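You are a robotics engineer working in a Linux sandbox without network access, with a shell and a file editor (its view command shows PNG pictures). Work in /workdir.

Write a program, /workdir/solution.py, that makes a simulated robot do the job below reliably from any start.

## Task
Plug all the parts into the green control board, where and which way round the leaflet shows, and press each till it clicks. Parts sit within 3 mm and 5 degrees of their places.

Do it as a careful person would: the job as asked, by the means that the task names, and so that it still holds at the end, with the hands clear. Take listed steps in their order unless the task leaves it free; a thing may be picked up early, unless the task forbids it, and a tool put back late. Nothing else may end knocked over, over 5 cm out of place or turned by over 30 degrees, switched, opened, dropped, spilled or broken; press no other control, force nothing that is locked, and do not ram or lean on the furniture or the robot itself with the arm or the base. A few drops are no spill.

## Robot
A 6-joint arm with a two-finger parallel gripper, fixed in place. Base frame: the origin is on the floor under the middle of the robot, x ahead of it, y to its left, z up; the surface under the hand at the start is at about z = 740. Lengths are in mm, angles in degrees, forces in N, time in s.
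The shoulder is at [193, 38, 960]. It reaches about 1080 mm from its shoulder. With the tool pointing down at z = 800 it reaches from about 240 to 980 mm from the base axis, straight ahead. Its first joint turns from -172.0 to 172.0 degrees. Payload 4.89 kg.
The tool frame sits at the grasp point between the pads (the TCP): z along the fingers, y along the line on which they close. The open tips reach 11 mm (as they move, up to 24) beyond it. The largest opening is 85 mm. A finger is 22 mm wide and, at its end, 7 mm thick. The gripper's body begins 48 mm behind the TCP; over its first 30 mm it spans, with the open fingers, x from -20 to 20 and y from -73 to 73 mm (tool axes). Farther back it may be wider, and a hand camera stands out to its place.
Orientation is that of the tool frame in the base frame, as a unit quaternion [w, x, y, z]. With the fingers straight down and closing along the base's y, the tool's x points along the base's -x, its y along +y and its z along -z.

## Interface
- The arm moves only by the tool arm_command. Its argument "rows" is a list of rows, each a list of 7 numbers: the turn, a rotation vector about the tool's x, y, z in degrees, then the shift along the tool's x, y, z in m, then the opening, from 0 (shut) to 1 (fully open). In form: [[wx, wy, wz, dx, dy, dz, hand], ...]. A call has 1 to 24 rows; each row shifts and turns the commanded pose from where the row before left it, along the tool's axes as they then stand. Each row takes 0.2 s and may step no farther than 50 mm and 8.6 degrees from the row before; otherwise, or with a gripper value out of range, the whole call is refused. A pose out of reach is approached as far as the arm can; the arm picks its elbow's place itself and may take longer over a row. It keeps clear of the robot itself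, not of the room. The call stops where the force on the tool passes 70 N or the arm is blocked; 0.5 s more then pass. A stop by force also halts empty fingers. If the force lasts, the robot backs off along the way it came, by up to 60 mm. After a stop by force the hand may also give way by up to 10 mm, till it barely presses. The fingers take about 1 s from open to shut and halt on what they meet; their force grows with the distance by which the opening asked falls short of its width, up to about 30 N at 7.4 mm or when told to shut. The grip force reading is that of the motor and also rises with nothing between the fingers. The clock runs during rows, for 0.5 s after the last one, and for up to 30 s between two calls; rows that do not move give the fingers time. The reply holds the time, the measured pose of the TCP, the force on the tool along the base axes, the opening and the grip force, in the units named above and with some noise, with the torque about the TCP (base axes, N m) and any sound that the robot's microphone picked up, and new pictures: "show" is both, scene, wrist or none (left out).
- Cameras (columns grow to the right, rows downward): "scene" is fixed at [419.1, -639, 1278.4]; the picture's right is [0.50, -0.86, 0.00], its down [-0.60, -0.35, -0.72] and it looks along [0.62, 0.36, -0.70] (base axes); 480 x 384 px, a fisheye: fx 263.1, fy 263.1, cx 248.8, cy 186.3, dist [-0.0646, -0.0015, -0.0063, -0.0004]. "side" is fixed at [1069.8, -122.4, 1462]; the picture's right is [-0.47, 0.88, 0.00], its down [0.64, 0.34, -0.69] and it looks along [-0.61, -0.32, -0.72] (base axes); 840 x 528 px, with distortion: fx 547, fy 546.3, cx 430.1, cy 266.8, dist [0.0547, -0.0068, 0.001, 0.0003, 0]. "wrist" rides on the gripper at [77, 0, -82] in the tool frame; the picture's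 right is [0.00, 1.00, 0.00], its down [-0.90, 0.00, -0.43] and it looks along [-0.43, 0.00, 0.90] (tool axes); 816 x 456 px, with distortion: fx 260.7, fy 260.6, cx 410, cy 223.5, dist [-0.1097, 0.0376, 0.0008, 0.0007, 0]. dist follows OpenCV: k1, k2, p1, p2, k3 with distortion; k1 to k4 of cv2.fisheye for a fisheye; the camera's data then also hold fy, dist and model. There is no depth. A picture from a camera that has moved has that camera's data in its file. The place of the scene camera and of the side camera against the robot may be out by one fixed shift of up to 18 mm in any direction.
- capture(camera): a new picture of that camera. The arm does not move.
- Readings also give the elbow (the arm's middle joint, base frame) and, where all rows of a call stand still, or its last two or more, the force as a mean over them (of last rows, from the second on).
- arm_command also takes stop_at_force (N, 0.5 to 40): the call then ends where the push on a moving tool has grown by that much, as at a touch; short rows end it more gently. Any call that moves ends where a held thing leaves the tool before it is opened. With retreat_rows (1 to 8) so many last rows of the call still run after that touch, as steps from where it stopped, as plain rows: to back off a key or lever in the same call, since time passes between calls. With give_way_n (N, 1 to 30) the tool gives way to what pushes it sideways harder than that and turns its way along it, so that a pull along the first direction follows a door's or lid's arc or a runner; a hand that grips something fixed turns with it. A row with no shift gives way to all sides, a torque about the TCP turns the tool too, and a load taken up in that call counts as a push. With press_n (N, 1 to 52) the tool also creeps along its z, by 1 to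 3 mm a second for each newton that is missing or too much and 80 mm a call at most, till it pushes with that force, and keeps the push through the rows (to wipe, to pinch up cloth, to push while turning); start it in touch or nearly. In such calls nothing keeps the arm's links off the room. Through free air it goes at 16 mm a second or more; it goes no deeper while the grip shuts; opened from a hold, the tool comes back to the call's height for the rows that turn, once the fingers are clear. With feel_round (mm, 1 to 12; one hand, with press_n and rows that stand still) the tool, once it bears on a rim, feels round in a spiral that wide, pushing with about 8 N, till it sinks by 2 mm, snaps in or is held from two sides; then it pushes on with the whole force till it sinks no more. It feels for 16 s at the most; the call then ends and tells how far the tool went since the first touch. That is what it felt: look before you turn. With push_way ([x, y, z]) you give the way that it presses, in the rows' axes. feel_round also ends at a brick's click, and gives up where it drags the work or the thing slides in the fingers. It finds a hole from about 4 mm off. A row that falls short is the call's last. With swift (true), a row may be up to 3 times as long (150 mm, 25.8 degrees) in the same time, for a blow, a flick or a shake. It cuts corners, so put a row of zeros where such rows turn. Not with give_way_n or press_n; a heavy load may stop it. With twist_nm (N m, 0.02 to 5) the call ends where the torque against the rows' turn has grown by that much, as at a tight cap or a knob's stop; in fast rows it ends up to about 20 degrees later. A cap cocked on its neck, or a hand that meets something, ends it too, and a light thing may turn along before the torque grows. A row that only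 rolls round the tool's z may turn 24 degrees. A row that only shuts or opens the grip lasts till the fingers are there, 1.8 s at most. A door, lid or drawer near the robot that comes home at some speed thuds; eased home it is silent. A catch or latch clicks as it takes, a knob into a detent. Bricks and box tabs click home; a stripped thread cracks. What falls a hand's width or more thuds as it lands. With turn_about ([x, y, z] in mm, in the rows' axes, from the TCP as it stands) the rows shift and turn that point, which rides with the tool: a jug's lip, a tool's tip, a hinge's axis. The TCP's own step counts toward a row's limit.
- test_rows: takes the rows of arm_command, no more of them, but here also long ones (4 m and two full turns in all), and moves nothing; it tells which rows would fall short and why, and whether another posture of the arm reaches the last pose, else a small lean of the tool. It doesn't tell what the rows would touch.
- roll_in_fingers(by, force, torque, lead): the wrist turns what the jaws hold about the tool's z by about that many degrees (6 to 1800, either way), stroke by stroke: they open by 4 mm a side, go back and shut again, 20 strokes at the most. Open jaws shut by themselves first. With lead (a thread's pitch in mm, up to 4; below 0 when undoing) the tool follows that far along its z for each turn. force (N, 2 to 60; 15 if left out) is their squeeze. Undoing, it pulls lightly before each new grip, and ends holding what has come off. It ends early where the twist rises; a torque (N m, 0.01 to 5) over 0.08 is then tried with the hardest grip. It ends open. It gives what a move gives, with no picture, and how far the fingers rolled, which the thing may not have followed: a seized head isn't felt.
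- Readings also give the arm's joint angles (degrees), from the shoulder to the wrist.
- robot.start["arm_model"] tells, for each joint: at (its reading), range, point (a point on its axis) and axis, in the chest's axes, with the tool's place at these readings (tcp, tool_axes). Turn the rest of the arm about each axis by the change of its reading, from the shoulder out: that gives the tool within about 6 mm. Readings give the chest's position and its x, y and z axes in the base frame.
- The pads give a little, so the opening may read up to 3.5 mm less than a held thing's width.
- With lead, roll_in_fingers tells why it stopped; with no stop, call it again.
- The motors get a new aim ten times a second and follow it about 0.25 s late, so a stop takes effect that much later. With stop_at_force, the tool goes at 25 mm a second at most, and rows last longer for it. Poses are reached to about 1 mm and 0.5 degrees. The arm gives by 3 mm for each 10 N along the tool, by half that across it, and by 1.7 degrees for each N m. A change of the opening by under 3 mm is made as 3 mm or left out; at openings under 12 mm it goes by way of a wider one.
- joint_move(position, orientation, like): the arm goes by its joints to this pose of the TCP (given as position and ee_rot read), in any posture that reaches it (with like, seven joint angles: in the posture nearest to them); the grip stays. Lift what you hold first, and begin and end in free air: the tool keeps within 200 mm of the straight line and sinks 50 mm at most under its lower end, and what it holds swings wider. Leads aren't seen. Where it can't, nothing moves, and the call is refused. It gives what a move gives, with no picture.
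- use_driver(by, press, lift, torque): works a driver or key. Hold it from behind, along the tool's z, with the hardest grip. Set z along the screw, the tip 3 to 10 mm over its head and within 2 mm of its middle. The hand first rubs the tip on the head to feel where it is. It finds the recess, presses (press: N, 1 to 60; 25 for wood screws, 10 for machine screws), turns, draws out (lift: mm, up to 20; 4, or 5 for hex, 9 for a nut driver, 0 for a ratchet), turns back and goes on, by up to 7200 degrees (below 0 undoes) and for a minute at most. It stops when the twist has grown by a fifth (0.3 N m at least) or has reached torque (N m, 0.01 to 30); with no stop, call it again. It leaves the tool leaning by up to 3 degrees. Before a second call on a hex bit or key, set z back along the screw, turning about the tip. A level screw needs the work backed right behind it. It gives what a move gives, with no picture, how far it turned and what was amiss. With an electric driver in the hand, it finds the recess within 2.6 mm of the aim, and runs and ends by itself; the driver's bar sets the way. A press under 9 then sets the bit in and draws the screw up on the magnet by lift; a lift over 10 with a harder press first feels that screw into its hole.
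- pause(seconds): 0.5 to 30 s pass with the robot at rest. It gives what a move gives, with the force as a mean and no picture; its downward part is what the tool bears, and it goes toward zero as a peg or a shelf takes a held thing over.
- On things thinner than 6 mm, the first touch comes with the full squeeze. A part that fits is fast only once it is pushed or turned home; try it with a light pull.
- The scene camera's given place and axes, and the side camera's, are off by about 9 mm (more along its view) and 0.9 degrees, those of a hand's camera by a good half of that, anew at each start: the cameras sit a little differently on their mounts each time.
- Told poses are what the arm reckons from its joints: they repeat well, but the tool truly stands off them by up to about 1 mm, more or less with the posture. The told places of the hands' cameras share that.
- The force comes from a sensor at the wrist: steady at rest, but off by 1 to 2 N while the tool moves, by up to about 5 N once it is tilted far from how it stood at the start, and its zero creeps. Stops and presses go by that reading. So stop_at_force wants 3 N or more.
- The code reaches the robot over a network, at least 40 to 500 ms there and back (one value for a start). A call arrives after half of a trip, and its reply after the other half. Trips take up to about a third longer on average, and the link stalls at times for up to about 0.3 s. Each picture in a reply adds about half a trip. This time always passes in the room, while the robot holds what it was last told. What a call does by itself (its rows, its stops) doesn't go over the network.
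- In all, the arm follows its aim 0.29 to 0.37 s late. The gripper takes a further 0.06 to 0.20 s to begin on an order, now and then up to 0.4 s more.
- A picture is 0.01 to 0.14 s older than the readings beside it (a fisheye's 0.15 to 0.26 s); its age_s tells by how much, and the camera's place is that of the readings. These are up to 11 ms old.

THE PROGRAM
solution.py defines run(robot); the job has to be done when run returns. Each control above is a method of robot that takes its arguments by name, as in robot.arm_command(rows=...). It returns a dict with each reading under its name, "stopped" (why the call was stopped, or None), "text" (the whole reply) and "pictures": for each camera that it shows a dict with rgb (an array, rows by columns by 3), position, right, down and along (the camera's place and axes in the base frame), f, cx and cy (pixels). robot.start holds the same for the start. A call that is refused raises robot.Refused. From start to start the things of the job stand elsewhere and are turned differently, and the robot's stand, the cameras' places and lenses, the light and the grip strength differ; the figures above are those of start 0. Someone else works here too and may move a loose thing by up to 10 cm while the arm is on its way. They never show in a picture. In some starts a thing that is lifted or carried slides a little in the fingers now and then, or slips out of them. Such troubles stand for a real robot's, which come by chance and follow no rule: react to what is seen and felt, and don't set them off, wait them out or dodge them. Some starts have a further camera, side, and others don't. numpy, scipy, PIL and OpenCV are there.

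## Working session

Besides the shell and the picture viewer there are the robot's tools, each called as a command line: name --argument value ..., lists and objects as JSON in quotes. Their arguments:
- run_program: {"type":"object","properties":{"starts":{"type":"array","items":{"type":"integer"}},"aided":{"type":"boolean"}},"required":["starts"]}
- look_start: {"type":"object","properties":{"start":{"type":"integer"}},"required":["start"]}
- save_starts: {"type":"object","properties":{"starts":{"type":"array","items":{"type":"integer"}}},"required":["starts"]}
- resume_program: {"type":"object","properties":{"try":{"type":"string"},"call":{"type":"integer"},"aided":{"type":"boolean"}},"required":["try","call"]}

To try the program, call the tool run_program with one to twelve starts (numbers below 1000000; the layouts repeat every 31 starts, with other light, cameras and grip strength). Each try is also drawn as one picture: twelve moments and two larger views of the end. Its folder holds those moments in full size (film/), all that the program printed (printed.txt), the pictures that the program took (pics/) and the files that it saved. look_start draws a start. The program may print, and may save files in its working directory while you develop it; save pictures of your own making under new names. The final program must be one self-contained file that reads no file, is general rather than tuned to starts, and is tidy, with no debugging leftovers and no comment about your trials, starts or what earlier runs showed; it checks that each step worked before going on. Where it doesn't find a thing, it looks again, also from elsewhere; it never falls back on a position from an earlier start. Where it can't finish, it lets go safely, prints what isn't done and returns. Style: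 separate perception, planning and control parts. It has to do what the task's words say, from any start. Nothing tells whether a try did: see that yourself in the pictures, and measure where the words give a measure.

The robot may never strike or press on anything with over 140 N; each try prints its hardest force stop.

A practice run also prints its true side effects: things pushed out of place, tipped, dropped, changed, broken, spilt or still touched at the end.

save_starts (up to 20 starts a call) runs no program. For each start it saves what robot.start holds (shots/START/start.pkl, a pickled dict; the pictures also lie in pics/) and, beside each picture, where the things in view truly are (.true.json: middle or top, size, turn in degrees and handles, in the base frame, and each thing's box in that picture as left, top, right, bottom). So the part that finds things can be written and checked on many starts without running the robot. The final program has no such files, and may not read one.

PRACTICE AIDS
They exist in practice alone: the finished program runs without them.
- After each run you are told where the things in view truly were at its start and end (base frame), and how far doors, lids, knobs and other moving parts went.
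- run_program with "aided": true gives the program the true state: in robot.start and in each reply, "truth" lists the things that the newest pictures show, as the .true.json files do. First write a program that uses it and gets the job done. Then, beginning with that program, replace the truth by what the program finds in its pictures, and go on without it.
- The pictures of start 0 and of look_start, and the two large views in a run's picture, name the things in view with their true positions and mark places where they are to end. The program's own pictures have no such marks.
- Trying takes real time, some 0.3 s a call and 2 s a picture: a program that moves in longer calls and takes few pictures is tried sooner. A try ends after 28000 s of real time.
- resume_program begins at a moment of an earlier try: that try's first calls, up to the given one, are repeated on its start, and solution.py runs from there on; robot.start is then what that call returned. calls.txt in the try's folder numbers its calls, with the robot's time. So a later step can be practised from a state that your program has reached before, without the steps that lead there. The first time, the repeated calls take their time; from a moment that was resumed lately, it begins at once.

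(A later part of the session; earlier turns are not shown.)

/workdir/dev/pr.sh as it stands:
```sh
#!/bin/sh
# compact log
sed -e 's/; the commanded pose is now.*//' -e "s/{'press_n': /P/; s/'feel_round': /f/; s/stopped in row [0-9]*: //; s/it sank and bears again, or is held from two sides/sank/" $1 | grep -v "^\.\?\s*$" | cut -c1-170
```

run_program --starts '[40,44]'

```text
start 40: the program ran to its end; ended at 1935 s after 818 calls; force stops 0; side effects: none; picture: runs/027_start40/film.png
truly, at the start (base frame, mm): carrier board middle [638.0, -498.0, 759.0], turned 177.0 degrees; processor module middle [792.0, -539.0, 749.0], turned -90.0 degrees; motor driver middle [414.0, -528.0, 751.0], turned -115.0 degrees; motor driver middle [434.0, -403.0, 751.0], turned 0.0 degrees; radio module middle [718.0, -295.0, 749.0], turned 152.0 degrees; relay middle [471.0, -583.0, 748.0], turned 41.0 degrees; relay middle [467.0, -510.0, 748.0], turned -77.0 degrees; terminal block middle [425.0, -330.0, 746.0], turned -4.0 degrees; terminal block middle [649.0, -294.0, 746.0], turned 115.0 degrees; blade fuse middle [773.0, -264.0, 743.0], turned -85.0 degrees; display module middle [811.0, -316.0, 749.0], turned 123.0 degrees; buzzer middle [826.0, -434.0, 749.0], turned -157.0 degrees; distance sensor middle [423.0, -262.0, 747.0], turned -164.0 degrees; speed knob middle [408.0, -571.0, 748.0], turned -106.0 degrees; parts holder middle [640.0, -356.0, 748.0], turned -180.0 degrees; yellow lead middle [283.0, -346.0, 748.0]
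truly, at the end (base frame, mm): carrier board middle [637.0, -497.0, 759.0], turned 177.0 degrees; processor module middle [652.0, -498.0, 767.0], turned 177.0 degrees; motor driver middle [597.0, -495.0, 768.0], turned 176.0 degrees; motor driver middle [560.0, -493.0, 768.0], turned 177.0 degrees; radio module middle [711.0, -501.0, 771.0], turned 177.0 degrees; relay middle [593.0, -543.0, 769.0], turned -4.0 degrees; relay middle [557.0, -541.0, 769.0], turned -3.0 degrees; terminal block middle [711.0, -550.0, 768.0], turned -3.0 degrees; terminal block middle [671.0, -547.0, 768.0], turned -3.0 degrees; blade fuse middle [632.0, -545.0, 767.0], turned -3.0 degrees; display module middle [668.0, -455.0, 767.0], turned 177.0 degrees; buzzer middle [718.0, -456.0, 766.0], turned 151.0 degrees; distance sensor middle [570.0, -448.0, 772.0], turned 176.0 degrees; speed knob middle [618.0, -450.0, 774.0], turned -33.0 degrees; parts holder middle [640.0, -356.0, 748.0], turned -180.0 degrees; control board leaflet middle [607.0, -773.0, 873.0], turned -172.0 degrees
                                                                                                                                                                                                                                                                                                                                                                                                                                                                                                                                                                                                                                                                                                                                                                                                                                                                                                                                                                                                                                                                                                                                                                                                                                                                                                                                                                 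                                                                                                                                                                                                                                                                                                                                                                                                                                                                                                                                                                                                                                                                                                                                                                                                                                                                                                                                                                                                                                                                                                                                                                                                       
mem MB 524
cpu 377
DONE 12

start 44: the program ran to its end; ended at 2077 s after 924 calls; force stops 0; side effects: none; picture: runs/027_start44/film.png
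truly, at the start (base frame, mm): carrier board middle [459.0, 665.0, 759.0], turned -79.0 degrees; processor module middle [244.0, 842.0, 749.0], turned -37.0 degrees; motor driver middle [533.0, 433.0, 751.0], turned -153.0 degrees; motor driver middle [282.0, 442.0, 751.0], turned -131.0 degrees; radio module middle [233.0, 701.0, 749.0], turned -117.0 degrees; relay middle [407.0, 499.0, 748.0], turned -68.0 degrees; relay middle [269.0, 786.0, 748.0], turned -95.0 degrees; terminal block middle [236.0, 608.0, 746.0], turned 3.0 degrees; terminal block middle [236.0, 505.0, 746.0], turned 52.0 degrees; blade fuse middle [471.0, 445.0, 743.0], turned 113.0 degrees; display module middle [332.0, 830.0, 749.0], turned -99.0 degrees; buzzer middle [453.0, 848.0, 749.0], turned 156.0 degrees; distance sensor middle [536.0, 490.0, 747.0], turned -104.0 degrees; speed knob middle [341.0, 462.0, 748.0], turned 19.0 degrees; black plug middle [436.0, 180.0, 766.0], turned 90.0 degrees; black plug middle [476.0, 180.0, 766.0], turned 90.0 degrees
truly, at the end (base frame, mm): carrier board middle [458.0, 665.0, 759.0], turned -79.0 degrees; processor module middle [456.0, 680.0, 767.0], turned -80.0 degrees; motor driver middle [466.0, 626.0, 768.0], turned -80.0 degrees; motor driver middle [472.0, 589.0, 768.0], turned -81.0 degrees; radio module middle [445.0, 738.0, 771.0], turned -80.0 degrees; relay middle [513.0, 633.0, 769.0], turned 100.0 degrees; relay middle [520.0, 598.0, 769.0], turned 100.0 degrees; terminal block middle [499.0, 710.0, 768.0], turned 101.0 degrees; terminal block middle [492.0, 749.0, 768.0], turned -80.0 degrees; blade fuse middle [506.0, 671.0, 767.0], turned 101.0 degrees; display module middle [410.0, 685.0, 767.0], turned -80.0 degrees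; buzzer middle [399.0, 734.0, 766.0], turned 104.0 degrees; distance sensor middle [426.0, 588.0, 772.0], turned -80.0 degrees; speed knob middle [417.0, 635.0, 774.0], turned 78.0 degrees; parts holder middle [306.0, 640.0, 748.0], turned -90.0 degrees; control board leaflet middle [719.0, 591.0, 873.0], turned -85.0 degrees
                                                                                                                                                                                                                                                                                                                                                                                                                                                                                                                                                                                                                                                                                                                                                                                                                                                                                                                                                                                                                                                                                                                                                                                                                                                                                                                                                                                                                                                                                                                                                                                                                                                                                                                                                                                                                                                                                                                                                                                                                                                                                                                                                       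                                                                                                                                                                                                                                                                                                                                                                                                                 
mem MB 518
cpu 398
DONE 12
```

```bash
cd /workdir && for s in 40 44; do echo "--- $s"; dev/pr.sh runs/027_start$s/printed.txt | tail -45 | cut -c1-220; done
```

```text
--- 40
  v183 study distance sensor [ev 788 c 0.72 o 0.74 q 0.53 s 944] up [-0.01 -0.03  1.  ] moved 0.39 0.00
  v184 confirm [ 0.15 -0.27  0.04  0.06  0.1   0.27] [ev 941 c 0.50 o 0.46 q 0.23 s 435]
   #727 t1736.9 P20.0} heard=None went=None F=[-2.4, 2.1, 18.9] w=0.0 :: None
   #728 t1738.9 P32.0} heard=None went=None F=[-5.1, 5.7, 33.7] w=0.0 :: None
  v184 fingertips False 0.37
== speed knob call 730 t 1742.7 loose 1 cpu 338
  v186 study speed knob [ev 1413 c 0.80 o 0.78 q 0.62 s 2078] up [ 0. -0.  1.] moved 0.29 0.90
  v186 plan speed knob socket [19.22] [0.61] [0.3] lean 0.00 then 0.00 tips 1.83
  v187 confirm [ 0.   -0.    0.    0.08 -0.15  0.  ] [ev 1551 c 0.78 o 0.80 q 0.63 s 2245]
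  v187 touch 1.83 -0.53
  v187 grip 18.40 19.22 [0.5, -1.7, 1.2] [ 0.29 -0.37  0.46 -0.04 -0.33 -0.35]
  v189 in hand 0.00 [0. 0. 0.] 0.4576882 down [0.01 0.   1.  ]
  v189 board [ 0.15 -0.2   0.25  0.  ] 7
   #756 t1794.4 P20.0} heard=snap went=None F=[-1.9, 5.0, 20.5] w=18.4 :: None
   (click hidden)
   #757 t1796.4 P32.0} heard=None went=None F=[-3.6, 6.8, 28.1] w=18.4 :: None
  v189 pressed speed knob False part in seat frame [ 0.1   0.09  0.24 -0.98 -0.46 -4.99]
  v191 study speed knob [ev 1962 c 0.82 o 0.89 q 0.73 s 3302] up [0.03 0.03 1.  ] moved 1.02 0.90
speed knob: the fingertips can't reach the part's top
  v193 study speed knob [ev 2009 c 0.81 o 0.87 q 0.71 s 3293] up [-0.04  0.01  1.  ] moved 0.92 0.90
speed knob: the fingertips can't reach the part's top
  v195 study speed knob [ev 1806 c 0.76 o 0.88 q 0.67 s 2559] up [0.05 0.02 1.  ] moved 1.27 0.90
speed knob: the fingertips can't reach the part's top
  v197 study speed knob [ev 2057 c 0.88 o 0.84 q 0.74 s 3486] up [ 0.03 -0.02  1.  ] moved 0.95 0.90
speed knob: the fingertips can't reach the part's top
  v199 study speed knob [ev 1946 c 0.80 o 0.86 q 0.69 s 3109] up [ 0.   -0.03  1.  ] moved 1.01 0.90
speed knob: the fingertips can't reach the part's top
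  v201 study speed knob [ev 1937 c 0.79 o 0.87 q 0.69 s 3076] up [-0.01 -0.05  1.  ] moved 0.30 0.90
  v201 found speed knob [ 618.08 -450.07  775.57] [ev 500 c 0.79 o 0.87 q 0.69 s 795]
speed knob: the fingertips can't reach the part's top
  v203 study speed knob [ev 1867 c 0.79 o 0.84 q 0.67 s 2829] up [0.01 0.04 1.  ] moved 1.50 0.90
speed knob: the fingertips can't reach the part's top
  v205 study speed knob [ev 1938 c 0.81 o 0.92 q 0.74 s 3297] up [-0.01 -0.03  1.  ] moved 1.08 0.90
  v205 found speed knob [ 618.14 -450.2   774.85] [ev 498 c 0.81 o 0.92 q 0.74 s 846]
speed knob: the fingertips can't reach the part's top
  v207 study speed knob [ev 1847 c 0.78 o 0.85 q 0.66 s 2795] up [0.05 0.02 1.  ] moved 1.07 0.90
speed knob: the fingertips can't reach the part's top
  v209 study speed knob [ev 2011 c 0.82 o 0.91 q 0.75 s 3428] up [ 0.05 -0.    1.  ] moved 1.09 0.90
speed knob: the fingertips can't reach the part's top
  v211 study speed knob [ev 1797 c 0.77 o 0.87 q 0.67 s 2419] up [-0.02  0.04  1.  ] moved 1.13 0.90
speed knob: the fingertips can't reach the part's top
GAVE UP
mem MB 524
cpu 377
DONE 12
--- 44
   #832 t1890.0 P20.0} heard=None went=None F=[-4.3, -4.8, 19.4] w=0.0 :: None
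   #833 t1892.0 P32.0} heard=None went=None F=[-5.7, -6.0, 32.0] w=0.0 :: None
  v202 fingertips False 0.49
== speed knob call 835 t 1895.6 loose 1 cpu 361
  v204 study speed knob [ev 1357 c 0.78 o 0.73 q 0.57 s 1866] up [ 0. -0.  1.] moved 0.18 0.91
  v204 plan speed knob socket [19.22] [0.61] [0.3] lean 0.00 then 0.00 tips 1.83
  v205 confirm [-0.   -0.    0.   -0.1  -0.23  0.  ] [ev 1514 c 0.76 o 0.78 q 0.59 s 2083]
  v205 touch 1.83 0.19
  v205 grip 18.80 19.22 [-1.1, -0.6, 0.5] [ 0.4  -0.09  0.06 -0.22 -0.35  0.09]
  v207 in hand 0.00 [0. 0. 0.] 0.6365788 down [-0.    0.01  1.  ]
  v207 board [ 0.02  0.02 -0.34  0.  ] 8
  v207 enter [-0.48 -0.02  9.94]
   #862 t1943.5 P10.0} heard=None went=None F=[-1.3, -1.1, 3.4] w=18.8 :: None
   #863 t1945.5 P20.0} heard=snap went=None F=[-4.0, -4.8, 19.5] w=18.8 :: None
   (click hidden)
   #864 t1947.4 P32.0} heard=None went=None F=[-5.6, -6.6, 28.7] w=18.8 :: None
  v207 pressed speed knob False part in seat frame [ 0.07 -0.18  0.37 -0.51 -0.07 -3.26]
  v209 study speed knob [ev 1886 c 0.78 o 0.90 q 0.70 s 2988] up [-0.02  0.01  1.  ] moved 1.48 0.90
speed knob: the fingertips can't reach the part's top
  v211 study speed knob [ev 1986 c 0.81 o 0.90 q 0.73 s 3316] up [-0.02  0.04  1.  ] moved 1.44 0.90
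speed knob: the fingertips can't reach the part's top
  v213 study speed knob [ev 2008 c 0.83 o 0.89 q 0.74 s 3386] up [-0.02 -0.02  1.  ] moved 0.77 0.90
speed knob: the fingertips can't reach the part's top
  v215 study speed knob [ev 1964 c 0.84 o 0.84 q 0.71 s 3201] up [0.01 0.05 1.  ] moved 2.17 0.91
speed knob: the fingertips can't reach the part's top
  v217 study speed knob [ev 1887 c 0.80 o 0.89 q 0.71 s 3077] up [0.01 0.01 1.  ] moved 1.42 0.91
  v217 found speed knob [416.8  635.42 775.58] [ev 498 c 0.80 o 0.89 q 0.71 s 810]
speed knob: the fingertips can't reach the part's top
  v219 study speed knob [ev 1910 c 0.80 o 0.90 q 0.72 s 3061] up [-0.02  0.02  1.  ] moved 0.54 0.90
speed knob: the fingertips can't reach the part's top
  v221 study speed knob [ev 1920 c 0.79 o 0.91 q 0.71 s 3141] up [-0.02  0.01  1.  ] moved 0.40 0.90
speed knob: the fingertips can't reach the part's top
  v223 study speed knob [ev 2029 c 0.86 o 0.90 q 0.77 s 3560] up [-0.  0.  1.] moved 0.50 0.90
speed knob: the fingertips can't reach the part's top
  v225 study speed knob [ev 1951 c 0.80 o 0.90 q 0.72 s 3236] up [ 0.01 -0.02  1.  ] moved 0.46 0.90
speed knob: the fingertips can't reach the part's top
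  v227 study speed knob [ev 1975 c 0.81 o 0.91 q 0.74 s 3338] up [ 0.01 -0.03  1.  ] moved 0.74 0.90
  v227 found speed knob [416.74 635.32 776.33] [ev 500 c 0.81 o 0.91 q 0.74 s 848]
speed knob: the fingertips can't reach the part's top
  v229 study speed knob [ev 1945 c 0.81 o 0.90 q 0.72 s 3200] up [0.01 0.03 1.  ] moved 0.58 0.90
speed knob: the fingertips can't reach the part's top
GAVE UP
mem MB 518
cpu 398
DONE 12
```

```bash
cd /workdir && cat src/d_planning.py
```

```text
# ======================================================================================
# Planning: what the arm can reach, how to grasp and regrasp, and which way to go
# ======================================================================================

HOVER = 36.0             # the hand comes and goes straight over this height
MAX_LEAN = 67.0          # of the tool from the vertical
TIP_ROOM = 0.5           # the least room under the fingertips; more at a socket
DRAG = 30.0              # a part that can't be grasped is slid this far
EASY_REACH = 800.0       # from the arm's first axis
REGRASP_COST = 5.0
SLACK = {"source": 3.0, "bench": 3.0, "pocket": 3.0, "socket": 2.0}  # of each open finger


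class Kinematics:
    """The six-joint arm with its elbow up, measured from the robot's own model of it."""

    def __init__(self, start):
        model = start["arm_model"]
        points = np.array(model["point"]) + start["chest position"]
        axes = np.array(model["axis"])
        self.base = points[0]
        self.upper = norm(np.cross(points[3] - points[1], axes[1]))
        self.fore = norm(np.cross(points[4] - points[3], axes[1]))
        self.aside = (points[5] - points[0]) @ axes[1]
        self.wrist = norm(np.cross(points[6] - points[5], axes[6]))
        self.tool = (np.add(model["tcp"], start["chest position"]) - points[5]) @ axes[6]
        self.limits = np.delete(model["range"], 2, 0) + (6, -6)
        self.limits[2, 0], self.limits[4] = 12, (24, 156)  # clear of the singular postures

    def solve(self, tools, leeway=0.0):
        """Joint angles (NaN out of reach) and the centres of balls that cover wrist and forearm."""
        x, z = tools[:, :3, 0], tools[:, :3, 2]
        centre = tools[:, :3, 3] - self.tool * z - self.base
        swing = np.arctan2(centre[:, 1], centre[:, 0]) - np.arcsin(
            np.minimum(self.aside / norm(centre[:, :2], axis=1), 1))
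        ahead = np.c_[np.cos(swing), np.sin(swing), 0 * swing]
        left = np.cross(UP, ahead)
        link = unit(np.cross(z, left))
        pitch = np.arctan2(-link[:, 2], (link * ahead).sum(1))
        end = centre - self.wrist * link - self.aside * left
        reach, height = (end * ahead).sum(1), end[:, 2]
        bend = np.arccos(np.clip((reach ** 2 + height ** 2 - self.upper ** 2 - self.fore ** 2)
                                 / (2 * self.upper * self.fore), -1, 1))
        lift = np.arctan2(reach, height) - np.arctan2(self.fore * np.sin(bend),
                                                      self.upper + self.fore * np.cos(bend))
        joints = np.degrees(np.c_[swing, lift, bend, lift + bend - pitch,
                                  np.arccos(np.clip((z * left).sum(1), -1, 1)),
                                  np.arctan2((x * np.cross(link, z)).sum(1), -(x * link).sum(1))])
        beyond = (joints < self.limits[:, 0] - leeway) | (joints > self.limits[:, 1] + leeway)
        outward = np.minimum(reach + 80, norm(tools[:, :2, 3] - self.base[:2], axis=1))
        joints[beyond.any(1) | (outward < 280 - 5 * leeway)] = np.nan
        elbow = self.upper * (np.sin(lift)[:, None] * ahead + np.cos(lift)[:, None] * UP)
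        balls = [centre + 55 * z, centre, centre - 25 * z, centre - 50 * link,
                 centre - (self.wrist + 20) * link, end + 70 * left, end - 15 * left,
                 0.8 * end + 0.2 * elbow, 0.6 * end + 0.4 * elbow]
        return joints, np.stack(balls, 1) + self.base

    @staticmethod
    def strain(joints):
        """A cost: high where the arm is nearly straight, or close to a joint's end or to itself."""
        swing, _, bend, first, second, roll = joints.T
        excess = [-swing - 98, first - 228, second + 12 * np.abs(np.sin(np.radians(roll))) - 152]
        return (14 / bend) ** 2 + (roll / 175) ** 12 + (np.maximum(excess, 0) ** 2).sum(0) / 5

    def forward(self, joints):
        swing, lift, bend, first, second, roll = joints.T
        return (shift(*self.base) @ turn("z", swing) @ turn("y", lift) @ shift(z=self.upper)
                @ turn("y", bend) @ shift(0, self.aside, self.fore) @ turn("y", -first)
                @ shift(self.wrist) @ turn("x", 90 - second) @ turn("y", 180) @ turn("z", roll)
                @ shift(z=self.tool))


class Relief:
    """The height of the obstacles over each spot of the bench."""

    def __init__(self, frame, cell, reach, solids=(), points=np.zeros((0, 3))):
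        self.to_grid = np.diag([1 / cell, 1 / cell, 1, 1]) @ shift(reach, reach) @ inverse(frame)
        self.cell = cell
        heights = np.zeros((int(2 * reach / cell),) * 2, np.float32)
        x, y, z = np.clip(apply(self.to_grid, points), 0, len(heights) - 1).T
        heights[np.int32(y + 0.5), np.int32(x + 0.5)] = z
        for corners in sorted((apply(self.to_grid, solid.corners) for solid in solids),
                              key=lambda corners: corners[:, 2].max()):
            outline = cv2.convexHull(np.int32(corners[:, :2] * 16))
            cv2.fillConvexPoly(heights, outline, float(corners[:, 2].max()), shift=4)
        self.grown = {0: heights}

    def clearances(self, tools, points, margin):
        """For each tool pose, the heights of its points over all that is within margin of them."""
        if margin not in self.grown:
            size = 2 * int(round(margin / self.cell)) + 1
            self.grown[margin] = cv2.dilate(
                self.grown[0], cv2.getStructuringElement(cv2.MORPH_ELLIPSE, (size, size)))
        heights = self.grown[margin]
        placed = spread(np.float32(self.to_grid @ tools), np.float32(points))
        cells = np.clip(placed[..., :2] + 0.5, 0, len(heights) - 1).astype(np.int32)
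        return placed[..., 2] - heights[cells[..., 1], cells[..., 0]]

    def clearance(self, tools, points, margin):
        return self.clearances(tools, points, margin).min(1)

    def arm_is_clear(self, balls):
        return self.clearance(np.eye(4)[None], balls, 52) > 54


@cache
def finger_points(opening, slack):
    """Points on both fingers' lower ends, at this opening and with slack more on each side."""
    points = [Shape(finger(width)[:2], spacing=3.5).edge_samples[0]
              for width in (opening, min(opening + 2 * slack, FULL_OPENING))]
    points = np.vstack([points[0][points[0][:, 1] < opening / 2 + 1], finger(opening)[0].corners,
                        points[1][points[1][:, 1] > opening / 2 + slack + 1]])
    return np.vstack([points, points * (1, -1, 1)])


@cache
def body_points(opening):
    """Points on the rest of the hand."""
    links = finger(opening)[2:]
    solids = [*links, *[link.moved(turn("z", 180)) for link in links], *PALM, CAMERA_BODY]
    body = Shape(solids, spacing=13)
    return np.vstack([body.corners, body.edge_samples[0]])


def open_width(width, role):
    """How far the fingers open round a part. To less than 14 mm they don't go directly."""
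    return max(width + 2 * SLACK[role], 14.0)


def hover_over(tool, height=HOVER):
    """The tool drawn back upward, in the plane of its pads."""
    closing = tool[:3, 1]
    return shift(*height * unit(UP - closing[2] * closing)) @ tool


# ---- grasps ----

@dataclass
class Grasps:
    """Ways to hold one kind of part."""

    tools: np.ndarray        # tool poses in the part's frame
    widths: np.ndarray
    costs: np.ndarray        # high for small patches of contact, far from the part's middle
    press_costs: np.ndarray  # high where pressing the part home would turn it in the fingers

    def __getitem__(self, chosen):
        return Grasps(*[values[chosen] for values in vars(self).values()])


class Faces:
    """What two pads that close along one of a part's axes can touch of it."""

    STEP = 0.7

    def __init__(self, kind, axis):
        self.kind, self.closing = kind, np.eye(3)[axis]
        shape = kind.shape
        ranges = [np.arange(low + 0.3, high, self.STEP) for low, high in zip(shape.low, shape.high)]
        ranges[axis] = [0.0]
        points = np.array(list(product(*ranges)))
        depths = []
        for side in (1, -1):
            source = shape.middle + 4000 * side * self.closing
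            distances = shape.cast(source, unit(points - source))[0]
            depths.append(source @ self.closing * side - distances)
        solid = np.isfinite(depths).all(0)
        self.points, self.depths = points[solid], np.array(depths)[:, solid]

    def hold(self, tip, approach):
        """Width, middle along the closing axis, cost and press cost of pads that end at tip."""
        offsets = self.points - tip
        covered = ((np.abs(offsets @ np.cross(self.closing, approach)) < PAD_WIDTH / 2 - 0.7)
                   & (offsets @ approach < -0.7) & (offsets @ approach > -PAD_LENGTH))
        if not covered.any():
            return None
        depths = self.depths[:, covered]
        outer = depths.max(1)
        patches = [self.points[covered][touching] for touching in depths > outer[:, None] - 0.45]
        low = np.max([patch.min(0) for patch in patches], 0) - 1.6
        high = np.min([patch.max(0) for patch in patches], 0) + 1.6
        patch = min((patch[((patch > low) & (patch < high)).all(1)] for patch in patches), key=len)
        beside = self.depths[:, offsets @ approach < 1].max(1)
        if len(patch) * self.STEP ** 2 < 8 or (beside - outer).max() > 1.7:
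            return None
        centre, size = patch.mean(0), np.sqrt(patch.var(0).sum())
        lever = np.cross(centre - self.kind.mass_centre, self.closing)
        bite = ((tip - patch) @ approach).max()
        cost = (3.2 / size) ** 2 + (norm(lever) / 9) ** 2 + (3.2 / bite) ** 4
        if cost > 5:
            return None
        press_cost = (np.cross(centre, self.closing)[2] / size) ** 2 + 0.5 * cost
        if (self.depths.max(1) - outer).max() > 1:  # not where it is widest: a last resort
            cost += 3 * REGRASP_COST
        return outer.sum(), (outer[0] - outer[1]) / 2, cost, press_cost


def tip_places(kind, approach, across):
    """Where the pads may end: on a grid round the part's middle, or just over what it rests on."""
    centre = kind.mass_centre
    tips = [centre + depth * approach + aside * across
            for aside, depth in product((-9, -4.5, 0, 4.5, 9), np.arange(-6.4, 10, 1.3))]
    for rest, _ in kind.steady_rests:
        up = rest[2, :3]
        along = np.cross(up, np.cross(approach, across))
        if norm(along) > 0.999 and angle_between(approach, -up) < MAX_LEAN:
            height = TIP_ROOM + 0.1 + PAD_WIDTH / 2 * abs(across @ up) - apply(rest, centre)[2]
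            tips += [centre + height * up + step * along for step in np.arange(-18, 18.1, 0.9)]
    return tips


@cache
def grasps_of(kind):
    found = []
    for axis in (0, 2) if kind.symmetry > 2 else (0, 1, 2):
        faces = Faces(kind, axis)
        closing = faces.closing
        for pitch in np.arange(0, 360, 5.0):
            approach = Rotation.from_rotvec(np.radians(pitch) * closing).apply(np.roll(closing, 1))
            across = np.cross(closing, approach)
            for tip in tip_places(kind, approach, across):
                tip = tip - (tip @ closing) * closing
                held = faces.hold(tip, approach)
                if held is None:
                    continue
                width, offset, cost, press_cost = held
                cost += ((tip - kind.mass_centre) @ across / 12) ** 2
                tool = pose(np.c_[across, closing, approach],
                            tip + offset * closing - fingertip(width) * approach)
                found += [(side, width, cost, press_cost) for side in (tool, tool @ turn("z", 180))]
    return Grasps(*map(np.array, zip(*found)))


@dataclass(eq=False)
class Station:
    """A pose at which a part lies, or at which it may be put."""

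    pose: np.ndarray
    role: str                # "source", "bench", "pocket" or "socket"
    cost: float = 0.0
    seat: tuple = None       # of a socket


class Planner:
    """Plans the handling of one part, in one state of the scene."""

    def __init__(self, kinematics, scene, kind, without=None):
        self.kinematics, self.scene, self.kind = kinematics, scene, kind
        solids = scene.obstacles(without)
        self.fine = Relief(scene.bench, 0.5, WORK_RADIUS + 40, solids)
        self.coarse = Relief(scene.bench, 4.0, 900, solids)
        self.clutter = Relief(scene.bench, 1.0, WORK_RADIUS + 40, points=scene.clutter)

    def costs(self, tools, widths, role, thorough=True):
        """What it costs to stand at each of these tool poses; inf where the arm can't."""
        costs = np.full(len(tools), np.inf)
        lean = angle_between(tools[:, :3, 2], -UP)
        tips = (tools[:, 2, 3] + fingertip(widths) * tools[:, 2, 2]
                - np.abs(tools[:, 2, 0]) * PAD_WIDTH / 2 - self.scene.bench[2, 3])
        index = np.flatnonzero((lean < MAX_LEAN) & (tips > TIP_ROOM))
        joints, balls = self.kinematics.solve(tools[index])
        above, _ = self.kinematics.solve(shift(z=HOVER + 10) @ tools[index])
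        fits = np.isfinite(joints + above).all(1) & self.coarse.arm_is_clear(balls)
        fits &= self.coarse.clearance(tools[index], CAMERA_BODY.corners, 4) > 6
        index, joints = index[fits], joints[fits]
        camera_low = np.maximum(-tools[index, 2, 0], 0)
        costs[index] = (lean[index] / 50) ** 2 + 3 * camera_low ** 4 + Kinematics.strain(joints)
        openings = np.ceil(widths[index] * 2) / 2
        for opening in np.unique(openings) if thorough else ():
            chosen = index[openings == opening]
            slack = (open_width(opening, role) - opening) / 2 if role else 0.0
            fingers = finger_points(opening, slack)
            body = self.coarse.clearance(tools[chosen], body_points(opening + 2 * slack), 8)
            tight = self.fine.clearance(tools[chosen], fingers, 0.5)
            roomy = self.fine.clearance(tools[chosen], fingers, 3)
            tangled = self.clutter.clearances(tools[chosen], fingers, 2) < 0
            room = TIP_ROOM + (0.6 if role == "socket" else -0.15)
            costs[chosen] += np.where((body > 5) & (tight > room), 0, np.inf)
            costs[chosen] += (1.5 * (roomy < room) + 0.7 / np.maximum(tight, 1)
                              + 4 / np.maximum(body, 5) + 2 * np.sqrt(tangled.sum(1)))
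        return costs

    def options(self, station, grasps, thorough=True):
        """For each grasp, its least cost at the station and the part's pose for that."""
        poses = np.array([station.pose @ twin for twin in self.kind.twins])
        costs = np.array([self.costs(at @ grasps.tools, grasps.widths, station.role, thorough)
                          for at in poses])
        if station.role == "socket":
            costs += grasps.press_costs
        return costs.min(0), poses[costs.argmin(0)]

    def first_leg(self, first_grasps, first_costs, goals):
        """The cheapest way to begin toward a goal, with regrasps on the way where it takes them.

        Returns the index of the first grasp and the station to go to, or None.
        """
        arrive = np.array([self.options(goal, first_grasps)[0] + goal.cost for goal in goals])
        total = first_costs + arrive
        if total.min() < first_costs.min() + REGRASP_COST + 3:
            chosen, grasp = np.unravel_index(total.argmin(), total.shape)
            return grasp, goals[chosen]
        grasps, stations = grasps_of(self.kind), goals + self.stops()
        is_goal = np.arange(len(stations)) < len(goals)
        extra = np.array([station.cost for station in stations])
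        arrive, onward = (np.array([self.options(s, held, s in goals)[0] for s in stations])
                          for held in (first_grasps, grasps))
        checked = is_goal.copy()
        while True:
            remaining, following = np.where(is_goal, extra, np.inf), np.full(len(stations), -1)
            for _ in range(3):
                holding = onward + remaining[:, None]
                leaving = onward + grasps.costs + holding.min(0)
                better = ~is_goal & (leaving.min(1) + REGRASP_COST + extra < remaining)
                following[better] = holding.argmin(0)[leaving.argmin(1)][better]
                remaining[better] = (leaving.min(1) + REGRASP_COST + extra)[better]
            total = first_costs + arrive + remaining[:, None]
            chosen, grasp = np.unravel_index(total.argmin(), total.shape)
            if not np.isfinite(total[chosen, grasp]):
                return None
            chain = [chosen]
            while following[chain[-1]] >= 0:
                chain.append(following[chain[-1]])
            if checked[chain].all():
                return grasp, stations[chosen]
            for index in np.array(chain)[~checked[chain]]:
                arrive[index] = self.options(stations[index], first_grasps)[0]
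                onward[index] = self.options(stations[index], grasps)[0]
                checked[index] = True

    def plan_pick(self, part, goals):
        """A grasp (one of Grasps), the tool's pose for it and where to take the part; or None."""
        grasps = grasps_of(self.kind)
        costs, poses = self.options(Station(part.pose, "source"), grasps)
        for tried in self.scene.tried:
            steps = inverse(tried) @ poses @ grasps.tools
            alike = np.maximum(np.abs(steps[:, 1, 1]) + steps[:, 2, 2] - 1, 0) ** 8
            costs += 1.5 * alike * (norm(steps[:, :3, 3], axis=1) < 25)
        usable = np.flatnonzero(np.isfinite(costs))
        if not goals or not len(usable):
            return None
        leg = self.first_leg(grasps[usable], (costs + grasps.costs)[usable], goals)
        if leg is None:
            return None
        best = usable[leg[0]]
        grasp = grasps[[best]]
        return grasp, poses[best] @ grasp.tools[0], self.plan_put(grasp, [leg[1]])

    def plan_put(self, grasp, stations):
        """The best of the stations for a part that is held so, turned to suit the hand; or None."""
        best, least = None, np.inf
        for station in stations:
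            (cost,), (at,) = self.options(station, grasp)
            if cost + station.cost < least:
                best, least = replace(station, pose=at), cost + station.cost
        return best

    def plan_put_away(self, grasp):
        """A place on the bench for a part that is held so; if need be, one where it tips over."""
        spots, in_tool = self.free_spots(), inverse(grasp.tools[0])
        lowest = max(*apply(in_tool, self.kind.shape.corners)[:, 2], fingertip(grasp.widths[0]) + 1)
        hanging = turn("y", 180) @ shift(z=-lowest) @ in_tool
        upright = [Station(spot @ turn("z", yaw) @ hanging, "bench", 20)
                   for spot, yaw in product(spots, range(0, 360, 45))]
        return self.plan_put(grasp, self.rests_at(spots) + upright)

    def fingertips_over(self, top):
        """Tool poses, upright and leaning, that put the shut fingertips 2 mm over a point."""
        leans = [turn(axis, degrees) for axis in "xy" for degrees in range(-40, 41, 10)]
        tools = np.array([self.scene.board @ turn("z", yaw) @ turn("y", 180) @ lean
                          for yaw in range(0, 360, 45) for lean in leans])
        pad = finger(0.0)[0].corners
        tips = spread(tools, np.vstack([pad, pad * (1, -1, 1)]))
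        lowest = tips[..., 2:] < tips[..., 2:].min(1, keepdims=True) + 1
        tools[:, :3, 3] += top + 2 * UP - (tips * lowest).sum(1) / lowest.sum(1)
        return tools

    def plan_press(self, at):
        """The pose from which the shut fingertips press home a part in its socket, or None."""
        tools = self.fingertips_over(apply(at, self.kind.shape.high[2] * UP))
        costs = self.costs(shift(z=-10) @ tools, np.zeros(len(tools)), None)
        return tools[costs.argmin()] if np.isfinite(costs.min()) else None

    def ways_out(self, part):
        """The shifts by which a part can be slid, each with how crowded and remote it then is."""
        def astray(point):
            return norm((self.scene.bench_points - point)[:, :2], axis=1).min()

        scene, outline = self.scene, apply(part.pose, self.kind.shape.edge_samples[0])
        shadow = outline * (1, 1, 0) + scene.bench[2, 3] * UP
        sunk = min(self.fine.clearance(np.eye(4)[None], outline, 0)[0], 0)
        on_board = any(map(scene.is_over_board, outline))  # which may then be dragged along
        for way in turn("z", np.arange(0, 360, 15))[:, :3, 0] * DRAG:
            path = np.array([shift(*way * share) for share in (0.25, 0.5, 0.75, 1)])
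            if (self.fine.clearance(path, outline, 0).min() > sunk - 1.5
                    and astray(part.middle + way) <= max(astray(part.middle), 12)
                    and not (on_board and norm(scene.board[:3, 3] + way - scene.home) > DRAG + 5)):
                crowding = sum((self.coarse.clearances(path[-1:], shadow, margin) < -0.5).mean()
                               for margin in (4, 12, 24, 40))
                distance = norm((part.middle + way - self.kinematics.base)[:2])
                yield way, crowding + max(distance - EASY_REACH, 0) / DRAG

    def plan_drag(self, part):
        """The pose in which the shut fingertips drag a part by its top, and the shift; or None."""
        outline = apply(part.pose, self.kind.shape.edge_samples[0])
        centred = self.fingertips_over(outline[outline[:, 2] > outline[:, 2].max() - 1.5].mean(0))
        best, least = None, np.inf
        for (way, awkwardness), ahead in product(self.ways_out(part), (0, 5)):
            tools = shift(*ahead * unit(way)) @ centred
            costs = [self.costs(shift(*way * share - 3 * UP) @ tools, np.zeros(len(tools)), None)
                     for share in (0, 0.5, 1)]
            costs = np.max(costs, 0) + 5 * awkwardness + ahead
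            if costs.min() < least:
                best, least = (tools[costs.argmin()], way), costs.min()
        return best

    def sockets(self):
        return [Station(self.scene.board @ shift(*seat), "socket", 3.0 * rank, seat)
                for rank, seat in enumerate(self.scene.free_seats(self.kind))]

    def free_spots(self, count=3, avoid=None):
        """Frames on the bench with room all round, well within the arm's reach."""
        points = self.scene.bench_points
        frames = np.array([shift(*point) for point in points])
        room = sum((relief.clearance(frames, np.zeros((1, 3)), margin) > -0.5) * 1.0
                   for relief, margin in ((self.coarse, 48), (self.coarse, 64), (self.coarse, 88),
                                          (self.clutter, 25), (self.clutter, 35)))
        worth = room - (norm(points[:, :2] - self.kinematics.base[:2], axis=1) / 200 - 3.2) ** 2
        worth[self.coarse.clearance(frames, np.zeros((1, 3)), 32) < -0.5] = -np.inf
        if avoid is not None:
            worth[norm(points - avoid, axis=1) < 130] = -np.inf
        spots = []
        while len(spots) < count and np.isfinite(worth.max()):
            spots.append(frames[worth.argmax()])
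            worth[norm(points - points[worth.argmax()], axis=1) < 110] = -np.inf
        return spots

    def rests_at(self, spots):
        """The steady ways to set the part down at these spots."""
        kind = self.kind
        return [Station(spot @ turn("z", yaw) @ rest, "bench", 25 / tipping + 0.3 * rank)
                for (rank, spot), (rest, tipping) in product(enumerate(spots), kind.steady_rests)
                for yaw in range(0, 360 // kind.symmetry if abs(rest[2, 2]) > 0.99 else 360, 30)]

    def stops(self):
        """Where the part can be put down for a new grasp: on the bench, or in the holder."""
        foot = self.kind.shape.corners * (1, 1, 0)
        return self.rests_at(self.free_spots(2)) + [
            Station(at, "pocket", 2.0) for at in self.scene.pockets(self.kind)
            if self.fine.clearance(at[None], foot, 3)[0] > -12]


# ---- viewpoints and routes ----

class Navigator:
    """Finds poses and ways in free air, for the hand at one opening with what it carries."""

    def __init__(self, kinematics, scene, opening, load=np.zeros((0, 3))):
        self.kinematics = kinematics
        unknown = LEAFLET_TOP + 10 if scene.leaflet is None else 24
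        blanket = box(3000, 3000, 0, unknown, "table").moved(scene.bench)
        self.relief = Relief(scene.bench, 4.0, 900, scene.obstacles() + [blanket])
        opening = float(np.ceil(opening))
        self.points = np.vstack([finger_points(opening, 0.0)[::3], body_points(opening), load])

    def survey(self, tools, leeway=0.0):
        """For each tool pose: the joint angles, and the hand's clearance (-inf out of reach)."""
        joints, balls = self.kinematics.solve(tools, leeway)
        possible = np.isfinite(joints).all(1) & self.relief.arm_is_clear(balls)
        clearance = np.full(len(tools), -np.inf)
        clearance[possible] = self.relief.clearance(tools[possible], self.points, 8)
        return joints, clearance

    def viewpoint(self, target, distance, current, earlier=(), axis=(0, 0, 0)):
        """A tool pose nearby from which the camera sees the target, and not as the earlier views.

        Given a level axis, it rather looks from one of its ends.
        """
        tilt, azimuth, roll = np.array([(0, 0, roll) for roll in range(0, 360, 15)] + list(
            product((12, 24, 36, 48, 60), range(0, 360, 30), range(0, 360, 20)))).T
        aims = shift(*target) @ turn("z", azimuth) @ turn("y", tilt) @ turn("z", roll - azimuth)
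        scales = (1.0, 1.2, 1.5, 2.0)
        cameras = np.vstack([aims @ shift(z=distance * scale) @ turn("x", 180 - 15)
                             for scale in scales])
        tools = cameras @ inverse(CAMERA)
        joints, clearance = self.survey(tools)
        here = self.kinematics.solve(current[None], 10)[0]
        costs = (np.tile((tilt / 30) ** 2, len(scales)) + np.repeat(scales, len(tilt)) * 6
                 + np.nan_to_num(np.abs(joints - here).max(1)) / 120
                 + 2 * Kinematics.strain(joints))
        costs -= 8 * np.abs(unit(cameras[:, :3, 3] - target) @ axis)
        for view in earlier:
            sights = angle_between(cameras[:, :3, 3] - target, view.origin - target)
            sides = angle_between(cameras[:, :3, 0], view.pose[:3, 0])
            costs += 3 * np.exp(-(sights / 30) ** 2) + 1.5 * np.exp(-(sides / 50) ** 2)
        costs[clearance < 15] = np.inf
        return tools[costs.argmin()] if np.isfinite(costs.min()) else None

    def risen(self, tool):
        """The tool raised straight up until it is free to go sideways, or as far as it gets.

        From the very edge of the arm's reach it is first brought back within it.
        """
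        inward = unit((self.kinematics.base - tool[:3, 3]) * (1, 1, 0))
        for step in (0, 10, -10, 25, -25, 50, -50, 100):
            tools = np.array([shift(*step * inward + height * UP) @ tool
                              for height in range(0, 330, 5)])
            joints, clearance = self.survey(tools, 4)
            reachable = np.logical_and.accumulate(np.isfinite(joints).all(1))
            if reachable[0]:
                return tools[np.where(reachable, np.minimum(clearance, 6), -np.inf).argmax()]
        return tool

    def route(self, start, goal):
        """Closely spaced tool poses from over the start to over the goal, or None."""
        ends = np.array([self.risen(start), self.risen(goal)])
        joints, clearance = self.survey(ends, 5)
        if not np.isfinite(joints).all():
            return None
        shares = np.linspace(0, 1, 121)[:, None]
        bump = np.sin(np.pi * shares) ** 0.7
        wanted = min(5, clearance.min() - 1) + min(12, gap(*ends)[0] / 15) * bump[:, 0] ** 2
        postures = joints[0] + shares * (joints[1] - joints[0])
        line = (1 - shares) * ends[0, :3, 3] + shares * ends[1, :3, 3]
        for lift, straight in product((0, 15, 35, 70, 120, 200, 300), (True, False)):
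            if straight:
                tools = self.kinematics.forward(postures)
                tools[:, :3, 3] = line + lift * bump * UP
            else:
                tools = self.kinematics.forward(postures - lift / 12 * bump * (0, 1, 0, 1, 0, 0))
            angles, clearance = self.survey(tools, 5)
            if (clearance > wanted).all() and np.abs(np.diff(angles, axis=0)).max() < 8:
                return tools
        return None
```

```bash
cd /workdir && sed -n 1,212p src/b_models.py
```

```text
# ======================================================================================
# Models: what the things of the job look like, and where the leaflet puts them
# ======================================================================================

PALETTE = {  # under a light in which the bench top reads (120, 120, 120)
    "table": (120, 120, 120), "wood": (138, 102, 68), "pcb": (24, 68, 37),
    "black": (35, 34, 35), "white": (176, 173, 167), "silver": (130, 126, 125),
    "orange": (180, 80, 30), "red": (168, 34, 32), "green": (52, 120, 58),
    "teal": (36, 108, 114), "yellow": (162, 135, 28), "gold": (120, 86, 22),
    "blue": (22, 40, 84), "purple": (70, 35, 82), "dark": (42, 40, 39)}
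COLOURS = list(PALETTE)

BENCH_HEIGHT = 740.0     # a first guess; it is measured along with the board
BOARD_HEIGHT = 18.0      # of the circuit board's top over the bench
WORK_RADIUS = 430.0      # loose parts are looked for this far round the board


@dataclass(eq=False)
class Kind:
    """A kind of part. Its frame has the board's axes when seated, and the origin at its foot."""

    name: str
    solids: list
    seats: list               # origins in the board's frame
    mark: tuple               # colours of which at least one shows from any side
    symmetry: int = 1         # so many turns about z look and fit the same
    entry: float = 7.0        # it first meets its socket this far above its seat
    pockets: tuple = ()       # origins in the holder's frame
    dotted_end: int = 0       # of a round part: 1 for a dot or hole on top, -1 for one below

    @cached_property
    def shape(self):
        return Shape(self.solids)

    @cached_property
    def twins(self):
        return [turn("z", 360 * step / self.symmetry) for step in range(self.symmetry)]

    @cached_property
    def mass_centre(self):
        volumes = [ConvexHull(solid.corners).volume for solid in self.solids]
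        return np.average([solid.corners.mean(0) for solid in self.solids], 0, volumes)

    def tipping(self, rest, rocking=0.15):
        """The tilt that tips it out of a rest, if corners up to rocking over the floor catch it."""
        corners, centre = apply(rest, self.shape.corners), apply(rest, self.mass_centre)
        footprint = ConvexHull((corners - centre)[corners[:, 2] < rocking, :2], qhull_options="QJ")
        return np.degrees(np.arctan2(-footprint.equations[:, 2].max(), centre[2]))

    @cached_property
    def rests(self):
        """The poses in which it can lie on the plane z = 0, the steadiest first."""
        faces = [shift(z=-offset) @ pose(Rotation.align_vectors([-UP], [down])[0].as_matrix())
                 @ shift(*-self.mass_centre)
                 for *down, offset in ConvexHull(self.shape.corners - self.mass_centre).equations]
        rests = []
        for face in sorted(faces, key=self.tipping, reverse=True):
            alike = np.array([face @ twin for twin in self.twins])
            is_new = all((alike[:, 2, :3] @ other[2, :3] < 0.99).all() for other in rests)
            if is_new and self.tipping(face) > 4:
                rests.append(alike[alike[:, 2, 1].argmax()])
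        return rests

    @cached_property
    def steady_rests(self):
        """Those in which it can be set down, each with the tilt that tips it."""
        rests = [(rest, self.tipping(rest, 1.0)) for rest in self.rests]
        return [(rest, tipping) for rest, tipping in rests if tipping > 16.5]


def module(length, width, colour, rail, rail_y):
    """A small circuit board on two rails; the back one is the shorter, which keys it."""
    return [box(length, width, 8.5, 10.1, colour), box(rail, 1.8, 0, 8.5, "black", y=-rail_y),
            box(rail - 5, 1.8, 0, 8.5, "black", y=rail_y)]


def eye(x):
    return cylinder(16, -5.4, 7, "silver").moved(shift(x, 0, 18.5) @ turn("x", 90))


KINDS = [  # in the order of the leaflet's steps
    Kind("processor module", [
        *module(45.7, 19.7, "blue", 42.4, 8.2), box(9.7, 8.7, 10.1, 15.2, "silver", x=-19.7),
        *[box(37.8, 2.4, 10.1, 18.3, "dark", y=y) for y in (-8.6, 8.6)],
        cylinder(3, 10.1, 12.3, "white", x=15),
        box(7.9, 7.9, 10.1, 11.1, "black").moved(shift(3) @ turn("z", 45))],
        seats=[(-14, 0, 0)], mark=("blue", "black")),
    Kind("motor driver", [
        *module(23.7, 17.8, "purple", 20.4, 7.2), box(13.9, 17, 10.1, 21, "silver", x=-4),
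        cylinder(6.3, 10.1, 16.8, "yellow", x=7.9)],
        seats=[(40, 0, 0), (78, 0, 0)], mark=("purple",)),
    Kind("radio module", [
        *module(29.7, 17.8, "black", 26.4, 7.2), cylinder(5.9, 10.1, 25.6, "gold", x=-10),
        *[box(21.8, 2.2, 10.1, 18, "dark", y=y) for y in (-7.8, 7.8)],
        box(13.8, 11.7, 10.1, 12.8, "silver", x=5.1)],
        seats=[(-74, 0, 0)], mark=("black",)),
    Kind("relay", [box(18.8, 15.2, 6.6, 22.3, "orange"), box(17, 13, 0, 6.6, "black")],
         seats=[(42, 48, 0), (78, 48, 0)], mark=("orange",), symmetry=2),
    Kind("terminal block", [
        box(20.6, 12.7, 8.2, 19.7, "green"), box(20, 7.1, 0, 8.2, "green"),
        *[solid for x in (-7.5, -2.5, 2.5, 7.5) for solid in (
            cylinder(2.9, 19.7, 19.75, "silver", x), box(2.7, 12.8, 11.8, 14.5, "pcb", x))]],
        seats=[(-76, 48, 0), (-36, 48, 0)], mark=("green",), symmetry=2, entry=8.5,
        pockets=((-75, 0, 5), (-25, 0, 5))),
    Kind("blade fuse", [
        box(18.8, 4.7, 7, 19.7, "red"), *[box(5.3, 0.8, 0, 7, "silver", x) for x in (-4.65, 4.65)]],
        seats=[(3, 48, 0)], mark=("red",), symmetry=2, pockets=((20, 0, 5),)),
    Kind("display module", [
        *module(39.6, 29.6, "pcb", 36.4, 13.2), box(39.5, 21.6, 10.1, 18.5, "white", y=-4),
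        box(34, 17, 18.5, 18.6, "dark", y=-4), box(39.6, 2.4, 10.1, 18.3, "dark", y=13.6)],
        seats=[(-28, -44, 0)], mark=("black",)),
    Kind("buzzer", [
        cylinder(18.8, 6, 16.8, "black"), cylinder(13, 0, 6, "black"),
        cylinder(3, 16.8, 16.9, "gold")],
        seats=[(-78, -46, 0)], mark=("black",), symmetry=20, dotted_end=1),
    Kind("distance sensor", [
        box(45, 1.5, 8.5, 28.6, "teal", y=6.1), box(12, 5.4, 0, 12, "white", y=1.5),
        eye(-13), eye(13)],
        seats=[(70, -46, 0)], mark=("teal",), entry=8.5, pockets=((78, -1.5, 5),)),
    Kind("speed knob", [
        cylinder(19.3, 0, 15.7, "yellow"), cylinder(19.3, 15.7, 16.9, "yellow", taper=-1.2),
        cylinder(6.4, -0.05, 0, "black")],
        seats=[(22, -46, 8)], mark=("yellow",), symmetry=20, entry=13.0, dotted_end=-1)]

BOARD = Shape([
    box(200, 140, -1.6, 0, "pcb"), box(220, 160, -BOARD_HEIGHT, -11, "silver"),
    *[box(24.2, 11.2, 0, 7.6, "green", x, 48) for x in (-76, -36)],
    *[box(21, 17.1, 0, 6, "black", x, 48) for x in (42, 78)],
    *[box(length - 2.5 * (1 + side), 5.8, 0, 6, "black", x, y + side * rail_y)
      for x, y, length, rail_y in ((-74, 0, 30.3, 7.2), (-14, 0, 46.3, 8.2), (40, 0, 24.3, 7.2),
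                                   (78, 0, 24.3, 7.2), (-28, -44, 40.3, 13.2))
      for side in (-1, 1)],
    box(21.2, 7.7, 0, 6.6, "black", 3, 48), box(16.3, 9.5, 0, 7.6, "white", 70, -44.5),
    cylinder(17, 0, 5.5, "black", -78, -46), box(12, 12, 0, 7, "pcb", 22, -46),
    cylinder(6, 7, 19.5, "silver", 22, -46),
    *[cylinder(5.5, 0, 2, "silver", x, y) for x in (-95, 95) for y in (-65, 65)]], spacing=4)

LABELS = [  # the white print on the board: text and middle
    ("MOTOR", -75.70, 32.52), ("MOTOR", -35.90, 32.52), ("FUSE", 3.00, 32.48),
    ("RELAY", 41.78, 32.39), ("RELAY", 77.55, 32.39), ("RADIO", -73.79, -15.22),
    ("CPU", -14.10, -15.24), ("DRIVER", 39.69, -15.13), ("DRIVER", 77.45, -15.14),
    ("BUZZER", -77.72, -60.70), ("SPEED", 21.74, -62.33), ("RANGE", 69.41, -58.78)]

HOLDER = Shape([box(219, 39.5, 0, 5, "white")] + [
    solid for x, length, width, top in ((-75, 21, 8, 10.6), (-25, 21, 8, 10.6),
                                        (20, 20.7, 7.1, 15.8), (78, 14.2, 8.2, 11.2))
    for solid in (box(length + 6, width + 6, 5, top, "white", x),
                  box(length, width, top, top + 0.05, "table", x))], spacing=2.5)
POCKET_ENTRY = 11.0      # a part first meets the holder this far above its place there

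# The leaflet's frame: the middle of its lower edge, with y pointing away from the board.
LEAFLET_WIDTH, LEAFLET_TOP = 420.0, 270.0
LEAFLET = [box(LEAFLET_WIDTH + 30, 300, 0, 10 * step + 10, "white", y=146 + 5 * step)
           for step in range(int(LEAFLET_TOP / 10))]
NEIGHBOURS = [  # room left for whatever stands beside and behind it, and for the wall
    *[box(500, 400, 0, 70, "table", x, -200) for x in (-650, 650)],
    *[box(600, 400, 0, LEAFLET_TOP, "table", x, 230) for x in (-620, 620)],
    box(1900, 400, 0, 2000, "table", y=480)]

CAMERA = shift(76.8, 0, -81.7) @ turn("y", -25.5) @ turn("z", 90)  # in the frame of the tool
FULL_OPENING = 85.0
PAD_WIDTH, PAD_LENGTH = 22.0, 37.5


def fingertip(opening):
    """How far the tips reach beyond the TCP: the fingers swing on an arc."""
    return np.sqrt(57.5 ** 2 - (np.asarray(opening) / 2 - 5.7) ** 2) - 33.2


def lowest_tip(tool, opening):
    """The height of the lowest corner of the fingers' pads."""
    pad = finger(opening)[0].corners
    return apply(tool, np.vstack([pad, pad * (1, -1, 1)]))[:, 2].min()


def finger(opening):
    """The finger on the side of the tool's +y, with its links."""
    def link(start, end, width, thickness):
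        across = unit(np.subtract(end, start))[::-1] * (1, -1) * thickness / 2
        ring = np.array([start - across, start + across, end + across, end - across])
        return Solid(*[np.c_[np.full(4, x), ring] for x in (-width / 2, width / 2)], "black")

    y, z = opening / 2, fingertip(opening)
    return [box(PAD_WIDTH, 6.6, z - PAD_LENGTH, z, "black", y=y + 3.3),
            link((y + 10, z - 7), (y + 10, z - 40), 14, 8),
            link((y + 7, z - 46), (y + 31, z - 51), 27, 13),
            link((13.2, -77.5), (y + 7.5, z - 44.5), 39, 12),
            link((y + 25.5, z - 51), (0.17 * y + 55, -63 - 0.56 * y), 27, 12)]


PALM = [box(40, 75, -100, -50, "black"), cylinder(76, -150, -92, "black"),
        box(16, 40, -130, -85, "black", x=-43)]
CAMERA_BODY = box(28, 28, -28, 2, "black").moved(CAMERA)


@dataclass(eq=False)
class Part:
    """A part as it is believed to lie, and the views that showed it there."""

    kind: Kind
    pose: np.ndarray
    views: list = field(default_factory=list)
    verdict: object = None

    @property
    def middle(self):
        return apply(self.pose, self.kind.shape.middle)


@dataclass
```

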